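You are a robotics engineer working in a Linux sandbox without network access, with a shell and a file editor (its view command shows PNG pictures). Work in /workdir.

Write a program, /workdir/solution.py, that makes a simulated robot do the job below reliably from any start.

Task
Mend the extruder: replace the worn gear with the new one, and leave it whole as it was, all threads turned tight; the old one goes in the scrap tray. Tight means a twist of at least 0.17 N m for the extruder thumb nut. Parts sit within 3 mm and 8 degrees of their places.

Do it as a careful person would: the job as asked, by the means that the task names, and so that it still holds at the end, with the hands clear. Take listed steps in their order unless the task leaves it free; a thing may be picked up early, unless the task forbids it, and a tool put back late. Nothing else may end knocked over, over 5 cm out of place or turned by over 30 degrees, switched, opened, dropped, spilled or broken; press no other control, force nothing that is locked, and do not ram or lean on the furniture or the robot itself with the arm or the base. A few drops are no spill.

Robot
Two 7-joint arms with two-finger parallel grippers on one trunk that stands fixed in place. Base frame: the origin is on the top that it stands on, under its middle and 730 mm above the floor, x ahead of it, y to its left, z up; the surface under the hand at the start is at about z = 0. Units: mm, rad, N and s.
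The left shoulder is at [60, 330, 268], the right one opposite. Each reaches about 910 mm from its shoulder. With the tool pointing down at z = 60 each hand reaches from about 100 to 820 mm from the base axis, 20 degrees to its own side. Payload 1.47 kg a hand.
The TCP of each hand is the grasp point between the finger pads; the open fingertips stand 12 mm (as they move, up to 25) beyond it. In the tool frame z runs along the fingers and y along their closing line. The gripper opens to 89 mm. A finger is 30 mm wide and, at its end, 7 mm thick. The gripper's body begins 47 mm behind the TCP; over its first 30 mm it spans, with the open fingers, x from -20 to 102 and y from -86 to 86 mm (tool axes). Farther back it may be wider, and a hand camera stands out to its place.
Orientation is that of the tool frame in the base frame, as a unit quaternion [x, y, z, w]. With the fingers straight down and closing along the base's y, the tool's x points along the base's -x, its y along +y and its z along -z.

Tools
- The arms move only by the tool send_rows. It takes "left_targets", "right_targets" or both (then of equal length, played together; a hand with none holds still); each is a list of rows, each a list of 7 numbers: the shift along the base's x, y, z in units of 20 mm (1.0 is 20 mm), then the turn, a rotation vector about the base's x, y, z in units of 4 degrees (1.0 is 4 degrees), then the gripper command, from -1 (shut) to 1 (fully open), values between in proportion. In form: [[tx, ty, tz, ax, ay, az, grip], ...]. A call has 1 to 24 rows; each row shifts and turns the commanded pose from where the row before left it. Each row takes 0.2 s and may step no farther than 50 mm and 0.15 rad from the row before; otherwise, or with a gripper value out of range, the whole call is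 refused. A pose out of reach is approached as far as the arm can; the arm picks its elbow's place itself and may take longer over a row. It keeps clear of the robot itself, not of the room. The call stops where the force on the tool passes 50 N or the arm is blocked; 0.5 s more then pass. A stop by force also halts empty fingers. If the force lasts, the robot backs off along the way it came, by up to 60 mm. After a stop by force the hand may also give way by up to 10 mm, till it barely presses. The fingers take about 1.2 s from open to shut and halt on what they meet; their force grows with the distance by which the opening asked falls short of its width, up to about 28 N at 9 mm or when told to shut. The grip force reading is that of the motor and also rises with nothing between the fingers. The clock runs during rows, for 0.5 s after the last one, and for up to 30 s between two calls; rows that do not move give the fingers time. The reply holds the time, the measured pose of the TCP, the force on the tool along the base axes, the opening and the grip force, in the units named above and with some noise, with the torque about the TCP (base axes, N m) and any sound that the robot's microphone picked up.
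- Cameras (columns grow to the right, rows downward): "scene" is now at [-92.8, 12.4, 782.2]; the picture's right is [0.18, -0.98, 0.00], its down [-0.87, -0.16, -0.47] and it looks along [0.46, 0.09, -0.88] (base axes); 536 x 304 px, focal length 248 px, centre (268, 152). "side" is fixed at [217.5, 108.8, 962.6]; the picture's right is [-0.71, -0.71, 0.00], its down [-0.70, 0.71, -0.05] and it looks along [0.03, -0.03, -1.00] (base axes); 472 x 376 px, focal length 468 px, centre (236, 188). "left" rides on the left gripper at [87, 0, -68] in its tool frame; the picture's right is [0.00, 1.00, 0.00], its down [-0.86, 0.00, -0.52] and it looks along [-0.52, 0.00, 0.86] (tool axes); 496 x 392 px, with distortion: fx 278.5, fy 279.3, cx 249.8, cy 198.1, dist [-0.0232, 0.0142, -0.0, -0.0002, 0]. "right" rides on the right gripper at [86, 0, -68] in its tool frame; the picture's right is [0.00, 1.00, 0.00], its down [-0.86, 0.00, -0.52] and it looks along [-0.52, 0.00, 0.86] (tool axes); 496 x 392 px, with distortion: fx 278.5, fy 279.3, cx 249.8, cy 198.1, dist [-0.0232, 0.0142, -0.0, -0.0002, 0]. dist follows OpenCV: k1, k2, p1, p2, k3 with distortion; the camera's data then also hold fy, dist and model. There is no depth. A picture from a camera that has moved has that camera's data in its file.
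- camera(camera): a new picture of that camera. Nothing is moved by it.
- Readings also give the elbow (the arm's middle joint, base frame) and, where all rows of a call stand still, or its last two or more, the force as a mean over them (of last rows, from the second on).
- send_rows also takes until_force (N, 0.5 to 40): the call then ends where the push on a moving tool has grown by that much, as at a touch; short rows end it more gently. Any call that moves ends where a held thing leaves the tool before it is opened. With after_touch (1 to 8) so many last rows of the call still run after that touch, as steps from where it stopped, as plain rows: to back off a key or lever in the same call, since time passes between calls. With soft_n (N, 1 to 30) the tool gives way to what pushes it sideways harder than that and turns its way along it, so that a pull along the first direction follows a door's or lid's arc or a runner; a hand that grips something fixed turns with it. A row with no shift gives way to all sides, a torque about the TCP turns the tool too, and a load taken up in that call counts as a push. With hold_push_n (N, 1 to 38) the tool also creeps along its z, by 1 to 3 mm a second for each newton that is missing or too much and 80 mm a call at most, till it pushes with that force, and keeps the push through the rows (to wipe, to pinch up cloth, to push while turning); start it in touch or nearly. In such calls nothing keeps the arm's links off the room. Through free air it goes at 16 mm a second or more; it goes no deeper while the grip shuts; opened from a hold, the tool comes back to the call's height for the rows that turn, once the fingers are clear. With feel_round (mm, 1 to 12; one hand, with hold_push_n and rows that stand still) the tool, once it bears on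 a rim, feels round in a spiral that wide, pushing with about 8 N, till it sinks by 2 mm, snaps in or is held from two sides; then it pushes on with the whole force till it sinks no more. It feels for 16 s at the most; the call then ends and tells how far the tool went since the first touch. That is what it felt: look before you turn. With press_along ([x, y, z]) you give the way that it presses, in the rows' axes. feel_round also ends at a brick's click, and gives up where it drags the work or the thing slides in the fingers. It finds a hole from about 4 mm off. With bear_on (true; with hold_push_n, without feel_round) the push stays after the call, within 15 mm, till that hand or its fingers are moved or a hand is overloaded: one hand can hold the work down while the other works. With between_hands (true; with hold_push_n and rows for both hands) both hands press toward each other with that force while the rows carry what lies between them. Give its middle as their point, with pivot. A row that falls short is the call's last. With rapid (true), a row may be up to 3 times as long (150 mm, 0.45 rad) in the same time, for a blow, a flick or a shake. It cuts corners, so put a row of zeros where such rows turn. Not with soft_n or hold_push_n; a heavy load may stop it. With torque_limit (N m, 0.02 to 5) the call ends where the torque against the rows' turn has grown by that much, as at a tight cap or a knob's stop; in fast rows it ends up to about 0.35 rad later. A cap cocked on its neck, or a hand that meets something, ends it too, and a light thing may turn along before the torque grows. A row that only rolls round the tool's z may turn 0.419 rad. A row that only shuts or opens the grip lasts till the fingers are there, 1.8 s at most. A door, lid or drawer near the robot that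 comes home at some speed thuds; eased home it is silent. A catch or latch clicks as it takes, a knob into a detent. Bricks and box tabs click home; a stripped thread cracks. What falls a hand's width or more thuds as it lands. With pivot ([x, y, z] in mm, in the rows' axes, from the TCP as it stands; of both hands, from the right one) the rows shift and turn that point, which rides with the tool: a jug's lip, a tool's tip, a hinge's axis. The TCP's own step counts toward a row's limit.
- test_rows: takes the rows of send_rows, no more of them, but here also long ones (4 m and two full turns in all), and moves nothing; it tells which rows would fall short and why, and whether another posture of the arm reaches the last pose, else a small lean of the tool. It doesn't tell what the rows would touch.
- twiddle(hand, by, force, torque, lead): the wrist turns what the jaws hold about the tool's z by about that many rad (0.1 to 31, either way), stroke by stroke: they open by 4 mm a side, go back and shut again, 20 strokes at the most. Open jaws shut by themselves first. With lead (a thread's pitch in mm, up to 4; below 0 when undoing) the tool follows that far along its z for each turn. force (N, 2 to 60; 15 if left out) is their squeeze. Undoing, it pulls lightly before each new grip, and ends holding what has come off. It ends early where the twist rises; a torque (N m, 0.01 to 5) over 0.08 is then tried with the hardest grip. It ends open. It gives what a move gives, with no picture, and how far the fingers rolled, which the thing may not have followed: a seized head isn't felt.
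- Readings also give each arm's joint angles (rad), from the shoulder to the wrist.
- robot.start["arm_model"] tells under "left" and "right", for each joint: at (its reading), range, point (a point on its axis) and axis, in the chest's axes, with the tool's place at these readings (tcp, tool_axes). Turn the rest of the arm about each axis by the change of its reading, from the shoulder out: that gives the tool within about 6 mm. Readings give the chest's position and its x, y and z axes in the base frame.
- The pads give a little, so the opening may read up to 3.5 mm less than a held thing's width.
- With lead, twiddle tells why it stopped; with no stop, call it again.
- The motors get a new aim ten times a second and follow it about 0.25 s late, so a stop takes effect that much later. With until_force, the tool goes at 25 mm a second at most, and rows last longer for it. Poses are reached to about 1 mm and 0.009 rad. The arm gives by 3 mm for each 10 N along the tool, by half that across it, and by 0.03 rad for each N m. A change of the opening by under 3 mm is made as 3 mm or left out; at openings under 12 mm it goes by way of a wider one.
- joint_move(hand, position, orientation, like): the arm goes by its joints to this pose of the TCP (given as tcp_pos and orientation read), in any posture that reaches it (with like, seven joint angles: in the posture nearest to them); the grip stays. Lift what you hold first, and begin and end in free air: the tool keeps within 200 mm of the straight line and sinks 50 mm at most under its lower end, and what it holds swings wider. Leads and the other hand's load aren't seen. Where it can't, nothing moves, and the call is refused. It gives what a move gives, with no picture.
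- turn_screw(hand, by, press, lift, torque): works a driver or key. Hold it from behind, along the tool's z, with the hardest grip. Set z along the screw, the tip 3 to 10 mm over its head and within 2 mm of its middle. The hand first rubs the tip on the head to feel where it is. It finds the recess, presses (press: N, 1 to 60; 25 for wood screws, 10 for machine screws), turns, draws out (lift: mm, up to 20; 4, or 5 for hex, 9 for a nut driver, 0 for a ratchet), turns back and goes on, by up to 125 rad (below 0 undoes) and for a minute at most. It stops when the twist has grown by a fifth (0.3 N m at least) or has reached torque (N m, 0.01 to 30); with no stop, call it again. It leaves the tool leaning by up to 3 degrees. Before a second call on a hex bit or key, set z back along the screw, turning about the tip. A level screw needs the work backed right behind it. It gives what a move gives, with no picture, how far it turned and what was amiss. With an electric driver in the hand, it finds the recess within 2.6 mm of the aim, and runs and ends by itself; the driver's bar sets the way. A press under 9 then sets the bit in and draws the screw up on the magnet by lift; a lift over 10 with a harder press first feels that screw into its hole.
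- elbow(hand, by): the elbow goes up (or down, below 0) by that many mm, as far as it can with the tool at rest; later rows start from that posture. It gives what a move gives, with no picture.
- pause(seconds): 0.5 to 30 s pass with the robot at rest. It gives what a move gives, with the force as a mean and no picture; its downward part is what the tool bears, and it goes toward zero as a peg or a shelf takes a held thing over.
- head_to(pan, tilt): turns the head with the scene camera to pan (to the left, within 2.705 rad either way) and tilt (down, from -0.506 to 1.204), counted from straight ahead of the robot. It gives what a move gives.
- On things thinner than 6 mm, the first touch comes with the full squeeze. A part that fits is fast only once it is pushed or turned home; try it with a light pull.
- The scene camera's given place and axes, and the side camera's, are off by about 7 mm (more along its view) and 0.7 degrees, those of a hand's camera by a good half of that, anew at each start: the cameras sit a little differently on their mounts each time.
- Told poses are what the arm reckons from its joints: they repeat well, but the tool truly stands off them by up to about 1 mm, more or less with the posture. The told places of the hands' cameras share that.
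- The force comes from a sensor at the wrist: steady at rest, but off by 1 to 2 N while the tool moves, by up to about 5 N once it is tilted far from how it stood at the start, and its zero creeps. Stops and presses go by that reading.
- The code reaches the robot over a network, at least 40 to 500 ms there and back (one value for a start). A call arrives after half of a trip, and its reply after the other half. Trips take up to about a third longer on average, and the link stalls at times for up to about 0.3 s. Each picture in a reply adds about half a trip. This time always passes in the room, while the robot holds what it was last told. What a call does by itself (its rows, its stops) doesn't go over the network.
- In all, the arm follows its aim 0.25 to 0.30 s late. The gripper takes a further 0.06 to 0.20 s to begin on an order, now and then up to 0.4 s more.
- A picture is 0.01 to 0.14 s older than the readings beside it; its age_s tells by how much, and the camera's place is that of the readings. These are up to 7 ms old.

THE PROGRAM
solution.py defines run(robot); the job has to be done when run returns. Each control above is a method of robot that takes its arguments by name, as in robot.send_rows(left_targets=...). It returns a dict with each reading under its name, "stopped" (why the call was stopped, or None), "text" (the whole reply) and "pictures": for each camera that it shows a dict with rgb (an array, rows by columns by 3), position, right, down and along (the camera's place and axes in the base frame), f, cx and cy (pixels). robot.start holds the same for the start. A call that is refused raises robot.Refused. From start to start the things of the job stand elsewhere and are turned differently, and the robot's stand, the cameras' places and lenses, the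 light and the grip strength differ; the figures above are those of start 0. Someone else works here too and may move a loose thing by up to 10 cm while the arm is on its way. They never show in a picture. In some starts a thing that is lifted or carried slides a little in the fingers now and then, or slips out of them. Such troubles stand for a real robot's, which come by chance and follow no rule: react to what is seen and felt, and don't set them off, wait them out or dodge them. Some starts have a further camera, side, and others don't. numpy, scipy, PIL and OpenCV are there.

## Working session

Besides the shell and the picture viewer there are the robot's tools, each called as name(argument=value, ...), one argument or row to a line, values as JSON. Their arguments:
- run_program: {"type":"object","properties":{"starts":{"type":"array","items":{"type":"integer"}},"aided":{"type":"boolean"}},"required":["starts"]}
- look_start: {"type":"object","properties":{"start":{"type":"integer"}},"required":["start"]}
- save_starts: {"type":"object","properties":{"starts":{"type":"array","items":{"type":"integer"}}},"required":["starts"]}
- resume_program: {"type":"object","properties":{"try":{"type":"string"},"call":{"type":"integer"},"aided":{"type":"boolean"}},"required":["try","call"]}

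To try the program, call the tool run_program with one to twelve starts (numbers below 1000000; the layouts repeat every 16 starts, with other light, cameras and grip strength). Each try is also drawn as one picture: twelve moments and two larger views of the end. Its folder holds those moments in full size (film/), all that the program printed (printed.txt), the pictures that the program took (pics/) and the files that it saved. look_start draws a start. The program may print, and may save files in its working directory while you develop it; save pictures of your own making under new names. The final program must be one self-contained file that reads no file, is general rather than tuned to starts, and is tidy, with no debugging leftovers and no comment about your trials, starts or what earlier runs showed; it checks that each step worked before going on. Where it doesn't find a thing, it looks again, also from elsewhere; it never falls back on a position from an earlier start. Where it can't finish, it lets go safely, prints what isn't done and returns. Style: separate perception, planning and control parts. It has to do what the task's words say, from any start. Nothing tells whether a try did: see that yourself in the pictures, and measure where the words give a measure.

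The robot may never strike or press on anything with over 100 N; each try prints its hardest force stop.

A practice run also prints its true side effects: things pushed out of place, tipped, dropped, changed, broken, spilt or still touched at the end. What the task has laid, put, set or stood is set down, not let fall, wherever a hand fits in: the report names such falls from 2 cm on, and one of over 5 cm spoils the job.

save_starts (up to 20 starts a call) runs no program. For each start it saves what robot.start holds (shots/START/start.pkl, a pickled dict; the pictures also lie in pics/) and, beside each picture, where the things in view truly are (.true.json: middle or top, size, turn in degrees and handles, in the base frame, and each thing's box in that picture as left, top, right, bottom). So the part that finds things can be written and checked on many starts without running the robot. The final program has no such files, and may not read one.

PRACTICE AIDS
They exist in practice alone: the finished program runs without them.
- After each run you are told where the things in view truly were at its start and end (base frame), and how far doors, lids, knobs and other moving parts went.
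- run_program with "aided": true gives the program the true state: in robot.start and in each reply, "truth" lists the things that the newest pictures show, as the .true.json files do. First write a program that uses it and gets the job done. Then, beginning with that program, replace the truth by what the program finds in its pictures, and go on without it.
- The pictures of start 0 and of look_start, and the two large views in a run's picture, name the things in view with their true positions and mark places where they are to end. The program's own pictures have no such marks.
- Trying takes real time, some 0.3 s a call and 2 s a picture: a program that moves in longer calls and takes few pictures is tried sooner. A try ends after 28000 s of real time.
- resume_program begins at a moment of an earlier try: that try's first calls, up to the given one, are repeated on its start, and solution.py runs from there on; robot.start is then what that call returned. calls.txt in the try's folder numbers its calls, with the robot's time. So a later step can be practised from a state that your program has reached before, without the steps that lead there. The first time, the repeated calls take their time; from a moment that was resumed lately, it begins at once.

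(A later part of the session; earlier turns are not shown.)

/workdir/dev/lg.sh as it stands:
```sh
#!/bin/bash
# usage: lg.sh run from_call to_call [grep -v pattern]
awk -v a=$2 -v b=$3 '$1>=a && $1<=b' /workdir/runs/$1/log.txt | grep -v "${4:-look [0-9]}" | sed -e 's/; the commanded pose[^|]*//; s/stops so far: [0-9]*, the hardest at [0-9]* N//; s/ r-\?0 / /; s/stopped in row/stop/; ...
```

```bash
cd /workdir; W=165 dev/lg.sh 010_start6 44 104 "look [0-9]\|  ? " | cut -c1-165
```

```text
 44 47.5 ext True 0.92/196 [150.2 51.5 0.1] y-73.1 t0.0 TRUE [151 51 50] y-73 t0
 45 49.2 > r 3 [0.5 -0.1 -5 ] = [150.3 51.2 138.2] y-73 l0.2 q-38 F [0.6 0 0.3] T0.00 w36.7 
 46 51.3 > r 7 [-0.2 0.3 -16.3] {'until': 4.0} = [150.1 51.4 121.6] y-73 l0.3 q-36 F [0.3 -0.2 0.4] T0.00 w36.7 
 46 51.3 height -0.5 off [-0 -0.1]
 47 52.5 > r 2 [0 0.1 -4 ] {'until': 4.0} = [150.3 51.9 118 ] y-73 l0.2 q-36 F [0.6 -0.3 0.5] T0.00 w36.7 
 47 52.5 height -0.1 off [0.2 0.4]
 48 53.8 > r 1 [0 0 0] = [151.1 52.1 118.2] y-73 l0.1 q-36 F [2.9 0.5 0.3] T0.00 w24.9 
 48 53.8 * draw_off spinner seated rise 0.00 TRUE [151 51 98] y-73 t0
 49 54.8 > r 1 [0 0 2.5] = [150.8 51.9 118.4] y-73 l0.0 q-36 F [3.8 3.2 -5.1] T0.01 w24.9 
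 50 55.7 > r 1 [0 0 1.6] = [150 51 118.3] y-73 l0.2 q-36 F [2.6 3 -9.1] T0.00 w24.9 
 51 56.6 > r 1 [0 0 0.6] = [150 51 118.3] y-73 l0.2 q-36 F [2.7 2.8 -9 ] T0.00 w24.9 
 52 57.5 > r 1 [0 0 0.6] = [149.2 49.9 118.3] y-73 l0.3 q-36 F [1.3 -0.5 -11.4] T-0.01 w24.9 
 53 58.5 > r 1 [0 0 0.6] = [149.7 50.9 118.2] y-73 l0.2 q-36 F [0.4 -0.2 -14.7] T-0.01 w24.9 
 54 60.0 > r 4 [0 0 -5.8] = [150.1 51.2 118.1] y-73 l0.1 q-36 F [-1.2 -4.4 0.3] T-0.01 w24.9 
 54 60.0 * hold_down
 55 62.1 > l 1 [0 0 0] = [300.3 600.3 330.4] y-90 l0.1 q56 F [0.1 0 -0.2] T0.00 w0.0 
 56 62.1 ? left hand would fall short: row 2, 3, 4, 5, 6 (row 2: the arm would meet the robot's body; short by 179.0 mm and 0.0 rad; no clear posture reaches the las
 57 62.1 ? left hand would fall short: row 4, 5, 6 (row 4: the arm would meet the robot's body; short by 196.0 mm and 0.349 rad; no clear posture reaches the last po
 58 62.1 ? left hand would fall short: row 4, 5, 6 (row 4: the arm would meet the robot's body; short by 105.0 mm and 0.297 rad; no clear posture reaches the last po
 59 62.1 ? left hand would fall short: row 4, 5, 6 (row 4: the arm would meet the robot's body; short by 0.0 mm and 0.087 rad; no clear posture reaches the last pose
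 60 62.1 ? left hand would fall short: row 4, 5, 6 (row 4: the arm would meet the robot's body; short by 22.0 mm and 0.035 rad; no clear posture reaches the last pos
 61 62.1 ? left hand would fall short: row 4, 5, 6 (row 4: joint 2 at its end (1 is at the shoulder); short by 15.0 mm and 0.052 rad; no clear posture reaches the la
 62 62.1 ? left hand would fall short: row 2, 3, 4, 5, 6, 7, 8 (row 2: the arm would meet the robot's body; short by 179.0 mm and 0.0 rad; no clear posture reaches t
 63 62.1 ? left hand would fall short: row 6, 7, 8 (row 6: the arm would meet the robot's body; short by 246.0 mm and 0.436 rad; no clear posture reaches the last po
 64 62.1 ? left hand would fall short: row 6, 7, 8 (row 6: the arm would meet the robot's body; short by 105.0 mm and 0.297 rad; no clear posture reaches the last po
 65 62.1 ? left hand would fall short: row 4, 5, 6, 7, 8 (row 4: the arm would meet the other arm; short by 0.0 mm and 0.454 rad; no clear posture reaches the last p
 66 62.1 ? left hand would fall short: row 6, 7, 8 (row 6: the arm would meet the robot's body; short by 20.0 mm and 0.035 rad; no clear posture reaches the last pos
 67 62.1 ? left hand would fall short: row 6, 7, 8 (row 6: joint 2 at its end (1 is at the shoulder); short by 18.0 mm and 0.07 rad; no clear posture reaches the las
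 68 62.1 ? left hand would fall short: row 6, 7 (row 6: joint 2, 4 at its end (1 is at the shoulder); short by 27.0 mm and 0.0 rad; another posture of the arm reache
 69 62.1 ? left hand would fall short: row 2, 3, 4, 5, 6, 7 (row 2: the arm would meet the robot's body; short by 173.0 mm and 0.0 rad; no clear posture reaches the 
 70 62.1 ? left hand would fall short: row 5, 6, 7 (row 5: the arm would meet the robot's body; short by 137.0 mm and 0.244 rad; no clear posture reaches the last po
 71 62.1 ? left hand would fall short: row 5, 6, 7 (row 5: the arm would meet the robot's body; short by 66.0 mm and 0.192 rad; no clear posture reaches the last pos
 72 62.1 ? left hand would fall short: row 6, 7 (row 6: the arm would meet the robot's body; short by 174.0 mm and 0.0 rad; no clear posture reaches the last pose fr
 73 62.1 ? left hand would fall short: row 2, 3, 4, 5, 6, 7, 8 (row 2: the arm would meet the robot's body; short by 285.0 mm and 0.0 rad; another posture of the arm
 74 62.1 ? left hand would fall short: row 6, 7, 8 (row 6: the arm would meet the robot's body; short by 325.0 mm and 0.506 rad; another posture of the arm reaches t
 75 62.1 ? left hand would fall short: row 6, 7, 8 (row 6: the arm would meet the other arm; short by 290.0 mm and 0.698 rad; another posture of the arm reaches the 
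 76 62.1 ? left hand would fall short: row 2, 7, 8 (row 2: the arm would meet the robot's body; short by 141.0 mm and 0.0 rad; another posture of the arm reaches the
 77 62.1 ? left hand would fall short: row 6, 7, 8 (row 6: the arm would meet the robot's body; short by 160.0 mm and 0.279 rad; another posture of the arm reaches t
 78 62.1 ? left hand would fall short: row 6, 7, 8 (row 6: the arm would meet the other arm; short by 240.0 mm and 0.681 rad; another posture of the arm reaches the 
 79 62.1 ? left hand would fall short: row 2, 3, 4, 5, 6, 7, 8 (row 2: the arm would meet the robot's body; short by 284.0 mm and 0.0 rad; no clear posture reaches t
 80 62.1 ? left hand would fall short: row 6, 7, 8 (row 6: the arm would meet the robot's body; short by 322.0 mm and 0.349 rad; no clear posture reaches the last po
 81 62.1 ? left hand would fall short: row 6, 7, 8 (row 6: the arm would meet the other arm; short by 282.0 mm and 0.489 rad; no clear posture reaches the last pose 
 82 62.1 ? left hand would fall short: row 7, 8 (row 7: joint 1, 4 at its end (1 is at the shoulder); short by 34.0 mm and 0.0 rad; no clear posture reaches the last
 83 62.1 ? left hand would fall short: row 2, 3, 4, 5, 6, 7, 8, 9 (row 2: the arm would meet the robot's body; short by 173.0 mm and 0.0 rad; no clear posture reache
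 84 62.1 ? left hand would fall short: row 7, 8, 9 (row 7: the arm would meet the robot's body; short by 201.0 mm and 0.349 rad; no clear posture reaches the last po
 85 62.1 ? left hand would fall short: row 7, 8, 9 (row 7: joint 4 at its end (1 is at the shoulder); short by 71.0 mm and 0.209 rad; no clear posture reaches the la
 86 62.1 ? left hand would fall short: row 5, 6, 7, 8, 9 (row 5: the arm would meet the other arm; short by 0.0 mm and 1.204 rad; no clear posture reaches the last p
 87 62.1 ? left hand would fall short: row 8, 9 (row 8: the arm would meet the robot's body; short by 187.0 mm and 0.0 rad; no clear posture reaches the last pose fr
 89 78.7 > l 24 [-70.8 -424.1 -180 ] r-133 = [228.9 176.3 149.6] y-223 l50.3 q-41 F [-0.7 -0.2 -0.9] T0.04 w0.0 
 90 79.8 > l 2 [0 0 -56.4] = [229 175.9 93.8] y-223 l50.3 q-54 F [-1.2 0 -0.7] T0.08 w0.0 
 90 79.8 travel l [181.4 124.7 33.6] y-223 l50 cost -2 of 30
 91 84.1 > l 18 [-47.8 -51.2 -52 ] {'until': 8.0} = [181.7 124.7 41.7] y-223 l50.1 q-71 F [-0.6 0.1 -0.2] T0.05 w0.0 
 92 86.0 > l 8 [-0.3 0 -16 ] {'until': 4.0} = [181.2 124.6 34.6] y-223 l50.2 q-74 F [-0.3 -0.2 1.2] T0.03 w0.0 stop 6 (left hand): touch;
 93 88.7 > l 10 [0 0 0] {'hold_': 22.0, 'press': [0.0, 0.0, -1.0], 'bear_': True} = [181.4 124.8 34.5] y-223 l50.9 q-76 F [-4.6 3.8 24.3] T0.03 w0.0 
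 94 89.7 > r 1 [0 0 2.5] = [150.2 51.4 118.1] y-73 l0.3 q-36 F [0.3 -1 -3.9] T0.01 w24.9 
 95 90.7 > r 1 [0 0 2.5] = [150.3 51.8 123.9] y-73 l0.3 q-36 F [0.3 -1.7 -0.1] T0.00 w24.9 heard: pop
 96 93.4 > l 10 [48 51 60] = [229 175.8 89.7] y-223 l50.0 q-55 F [-0.6 -0.2 -0.6] T0.04 w0.0 
 98 98.2 > l 19 [70.6 424.2 235.5] r133 = [300.6 599.7 325.3] y-90 l1.0 q58 F [0.2 -0.1 0.1] T-0.01 w0.0 
 99 99.1 > l 1 [-0.6 0.3 4.7] = [299.3 600.6 329.8] y-90 l0.2 q58 F [0.6 0 -0.4] T0.00 w0.0 
 99 99.1 travel l [300 600 330] y-90 l0 cost 0 of 2
 100 99.1 level spinner 0.91/47 [0.4 1.1 -20.5] y-179.2 t0.2
 100 99.1 outline spinner 0.96/47 [-0.7 1 -21.6] y-179.3 t1.0 change [1.1 0.1 -1.1] y-0.1 t1.0 TRUE [150 50 103] y-73 t0
 101 100.8 > r 3 [0 0 26.8] = [149.8 51.5 150.5] y-73 l0.2 q-39 F [0.6 -0.3 0.2] T0.00 w24.9 
 101 100.8 * set_down spinner held rise 0.00 TRUE [149 50 130] y-73 t0
 103 102.7 > r 4 [120.9 27.9 0 ] r-17 = [271.7 79.6 150.6] y-90 l0.1 q-25 F [0.9 0 0.3] T0.00 w24.9 
 103 102.7 travel r [271.1 79.6 28 ] y-90 l0 cost 10 of 72
 104 104.4 > r 4 [0 0 -100] = [270.4 79.7 49.9] y-90 l0.3 q-15 F [0.6 -0.3 0.2] T0.00 w24.9 
```

```bash
cd /workdir; W=175 dev/lg.sh 010_start2 46 100 "look [0-9]\|  ? " | cut -c1-175
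```

```text
 46 43.1 > r 3 [1 -1 -5] = [276.9 125.7 137.9] y-90 l0.2 q-26 F [-0.4 0 -0.1] T0.00 w37.6 
 47 45.2 > r 7 [0 0.4 -16.3] {'until': 4.0} = [277.1 126.4 122.3] y-90 l0.2 q-25 F [-0.3 -0.1 0 ] T-0.01 w37.6 
 47 45.2 height 0.3 off [0.2 0.3]
 48 46.2 > r 2 [-0.2 -0.3 -4 ] {'until': 4.0} = [277.1 125.7 118.4] y-90 l0.2 q-25 F [0.2 -0.1 -0.1] T-0.01 w37.6 
 48 46.2 height 0.4 off [0.2 -0.4]
 49 47.6 > r 1 [0 0 0] = [278.1 125.7 118.8] y-90 l0.2 q-25 F [2.5 0.4 -0.3] T0.00 w24.7 
 49 47.6 * draw_off spinner seated rise 0.00 TRUE [279 127 98] y-90 t0
 50 48.5 > r 1 [0 0 2.5] = [278.1 125.7 118.8] y-90 l0.2 q-25 F [3.5 2.5 -4 ] T-0.01 w24.7 
 51 49.3 > r 1 [0 0 2] = [277.8 125.5 118.8] y-90 l0.0 q-25 F [3.7 3.5 -7.6] T-0.01 w24.7 
 52 50.2 > r 1 [0 0 1.1] = [276.6 124.7 118.6] y-90 l0.1 q-25 F [3.2 3.3 -9 ] T-0.01 w24.7 
 53 51.0 > r 1 [0 0 0.8] = [276.1 124.5 118.5] y-90 l0.2 q-25 F [2.7 2.9 -10 ] T0.02 w24.7 
 54 51.8 > r 1 [0 0 0.6] = [276 124.3 118.5] y-90 l0.3 q-25 F [0.8 0.5 -13.1] T-0.01 w24.7 
 55 53.5 > r 5 [0 0 -6.2] = [276 125.2 118.7] y-90 l0.3 q-25 F [-3.5 -5.1 0.1] T-0.01 w24.7 
 55 53.5 * hold_down
 56 55.5 > l 1 [0 0 0] = [300.2 599.6 329.5] y-90 l0.1 q47 F [0 0.1 0.2] T0.00 w0.0 
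 58 63.3 > l 22 [-24 -343.9 -236.5] r-90 = [275.6 256.2 93.6] y-180 l50.2 q-44 F [0.2 0 0.8] T-0.02 w0.0 
 58 63.3 travel l [276.4 186.1 33.5] y-180 l50 cost -12 of 30
 59 67.5 > l 18 [0.4 -70 -52 ] {'until': 8.0} = [276.8 186.4 41.3] y-180 l50.1 q-65 F [0 0.1 0.3] T0.00 w0.0 
 60 69.3 > l 8 [-0.4 -0.3 -16 ] {'until': 4.0} = [276 185.3 34.7] y-180 l50.1 q-70 F [0.2 0 0.9] T0.00 w0.0 stop 6 (left hand): touch;
 61 71.9 > l 10 [0 0 0] {'hold_': 22.0, 'press': [0.0, 0.0, -1.0], 'bear_': True} = [276.3 185.6 34.4] y-179 l50.9 q-71 F [-13.4 5.9 43.5] T0.00 w0.0 
 62 75.1 > r 1 [0 0 2.5] = [277 127.2 119.1] y-90 l0.5 q-25 F [-0.8 -1.4 -1.7] T0.00 w24.7 | stop 1 (left hand): the force on the tool passed its limit at 55 N (the readings a
 63 77.8 > l 10 [-0.1 70 60 ] = [275.6 255.6 94.1] y-179 l50.9 q-43 F [0.3 -0.1 0.2] T-0.04 w0.0 
 65 81.6 > l 15 [23.8 344.4 235.6] r89 = [299.9 599.8 329.6] y-90 l0.2 q51 F [0.1 0.1 0.2] T0.00 w0.0 
 65 81.6 travel l [300 600 330] y-90 l0 cost 0 of 2
 65 81.6 ## Setback: the right hand was stopped on its way (stop 1 (left hand): the force on the tool passed its limit at 55 N (the readings are from after the stop)
 66 82.9 > r 1 [0 0 0] = [277 127.2 119 ] y-90 l0.5 q-25 F [-0.3 -0.2 -0.4] T0.00 w36.9 
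 67 84.1 > r 3 [0 0 30.9] = [277.1 127.2 149.9] y-90 l0.5 q-25 F [0.2 -0.1 -0.7] T0.00 w36.9 
 67 84.1 * grasp spinner seated rise 0.00 TRUE [278 129 98] y-89 t0
 68 84.9 > r 1 [0 0 0] = [277.1 127.3 149.9] y-90 l0.5 q-25 F [0.1 -0.4 -0.4] T0.00 w36.9 
 70 87.5 > r 9 [-0.1 -1.1 0 ] r-180 = [276.7 126.1 149.5] y-270 l0.3 q151 F [-0.2 -0.4 -0.2] T0.00 w36.9 
 70 87.5 travel r [276.9 126.1 118 ] y-270 l0 cost 0 of 2
 71 87.5 ext True 0.92/196 [276.2 127.4 -0 ] y-93.0 t0.2 TRUE [278 129 50] y-93 t0
 72 88.6 > r 1 [-0.3 1.4 -6.7] r-3 = [277.1 126.9 143.3] y87 l0.1 q154 F [-0.3 -0.7 -0.2] T-0.01 w36.9 
 73 88.6 ext True 0.99/188 [276.1 127.9 -0 ] y-92.8 t0.2 TRUE [278 129 50] y-93 t0
 74 90.0 > r 3 [-0.7 1.1 -5 ] = [276 128.4 138.4] y87 l0.1 q154 F [-0.4 -0.6 -0.3] T0.00 w36.9 
 75 92.1 > r 7 [0.4 -0.4 -16.3] {'until': 4.0} = [276.2 128.3 121.6] y87 l0.3 q153 F [-0.1 -0.1 -0.1] T-0.01 w36.9 
 75 92.1 height -0.4 off [-0.2 0.3]
 76 93.1 > r 2 [0.2 -0.3 -4 ] {'until': 4.0} = [276.2 128.3 118.3] y87 l0.1 q153 F [-0.1 -0.2 -0.1] T-0.01 w36.9 
 76 93.1 height 0.3 off [-0.2 0.3]
 77 94.6 > r 1 [0 0 0] = [277.4 128.1 118.4] y87 l0.2 q153 F [2.6 -0.2 0.1] T-0.01 w24.7 
 77 94.6 * draw_off spinner seated rise 0.00 TRUE [278 129 98] y-89 t0
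 78 95.4 > r 1 [0 0 2.5] = [277.4 128.1 118.4] y87 l0.2 q153 F [3.9 2.1 -4.1] T-0.01 w24.7 
 79 96.2 > r 1 [0 0 2] = [276.9 127.7 118.4] y87 l0.1 q153 F [3.6 3.1 -7.3] T-0.01 w24.7 
 80 97.1 > r 1 [0 0 1.2] = [276.2 127.1 118.4] y87 l0.0 q154 F [2.5 2.7 -8.5] T-0.03 w24.7 
 81 97.9 > r 1 [0 0 0.9] = [275.4 126.6 118.1] y87 l0.2 q154 F [2.4 1.9 -10 ] T-0.01 w24.7 
 82 98.8 > r 1 [0 0 0.6] = [274.8 126 118.4] y88 l0.2 q154 F [-0.4 -0.4 -13.2] T0.02 w24.7 
 83 100.4 > r 5 [0 0 -6.8] = [275.6 127.6 118.3] y87 l0.0 q154 F [-4.6 -6.3 -0.5] T-0.03 w24.7 
 83 100.4 * hold_down
 84 101.3 > l 1 [0 0 0] = [299.7 599.9 329.5] y-90 l0.2 q51 F [0.1 0 0.2] T0.01 w0.0 
 86 109.5 > l 22 [-17.4 -342.3 -236.5] r-93 = [282 257.4 93.4] y-183 l50.0 q-36 F [0.1 0.2 0.3] T-0.01 w0.0 
 86 109.5 travel l [279.1 187.8 33.5] y-183 l50 cost -12 of 32
 87 113.7 > l 18 [-3.5 -69.9 -52 ] {'until': 8.0} = [278.1 187.3 41.3] y-183 l50.0 q-45 F [-0.1 0.3 0.1] T0.02 w0.0 
 88 115.5 > l 9 [1 0.5 -16 ] {'until': 4.0} = [278.7 187.6 35.3] y-183 l50.0 q-46 F [0.2 0.2 1.9] T0.01 w0.0 | stop 6 (left hand): touch;
 89 118.1 > l 10 [0 0 0] {'hold_': 22.0, 'press': [0.0, 0.0, -1.0], 'bear_': True} = [278.8 188.5 34.5] y-183 l50.1 q-46 F [-3.5 4.6 21.2] T-0.01 w0.0 
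 90 118.9 > r 1 [0 0 2.5] = [275.2 128 118.4] y87 l0.1 q154 F [-0.9 -1.7 -3 ] T0.02 w24.7 
 91 119.8 > r 1 [0 0 2.5] = [275.2 128 118.4] y87 l0.1 q154 F [0.8 1.8 -8.7] T0.02 w24.7 
 92 120.6 > r 1 [0 0 2.5] = [275.2 128 118.4] y87 l0.1 q154 F [1.7 4 -12.5] T0.02 w24.7 
 93 121.6 > r 1 [0 0 2.5] = [275.6 128.3 128.5] y87 l0.3 q154 F [-0.6 -0.5 -0.6] T0.00 w24.7 heard: pop | 
 94 124.3 > l 10 [4.2 69.9 60 ] = [283.1 258 90.6] y-183 l50.0 q-37 F [0 -0.2 0.1] T-0.01 w0.0 
 96 128.4 > l 17 [17 341.6 235.5] r138 = [300.5 599.3 325.5] y-45 l0.2 q96 F [-0.2 0.1 0 ] T0.00 w0.0 
 97 129.3 > l 1 [-0.5 0.7 4.5] = [299.8 600.2 331 ] y-45 l0.2 q95 F [-0.3 0 0.5] T0.00 w0.0 
 97 129.3 travel l [300 600 330] y-45 l0 cost 10 of 2
 98 129.3 level spinner 0.81/47 [1.3 -1.4 -20.8] y2.5 t0.2
 98 129.3 outline spinner 0.83/47 [0.6 -1.5 -21.7] y3.7 t1.6 change [-0.7 -0 -0.9] y1.2 t1.5 TRUE [276 129 107] y-90 t1
 99 130.6 > r 2 [0 0 21.6] = [275.2 127.7 149.7] y87 l0.1 q154 F [-0.1 -0.3 -0.3] T0.00 w24.7 
 99 130.6 * set_down spinner held rise 0.00 TRUE [276 128 129] y-90 t1
```

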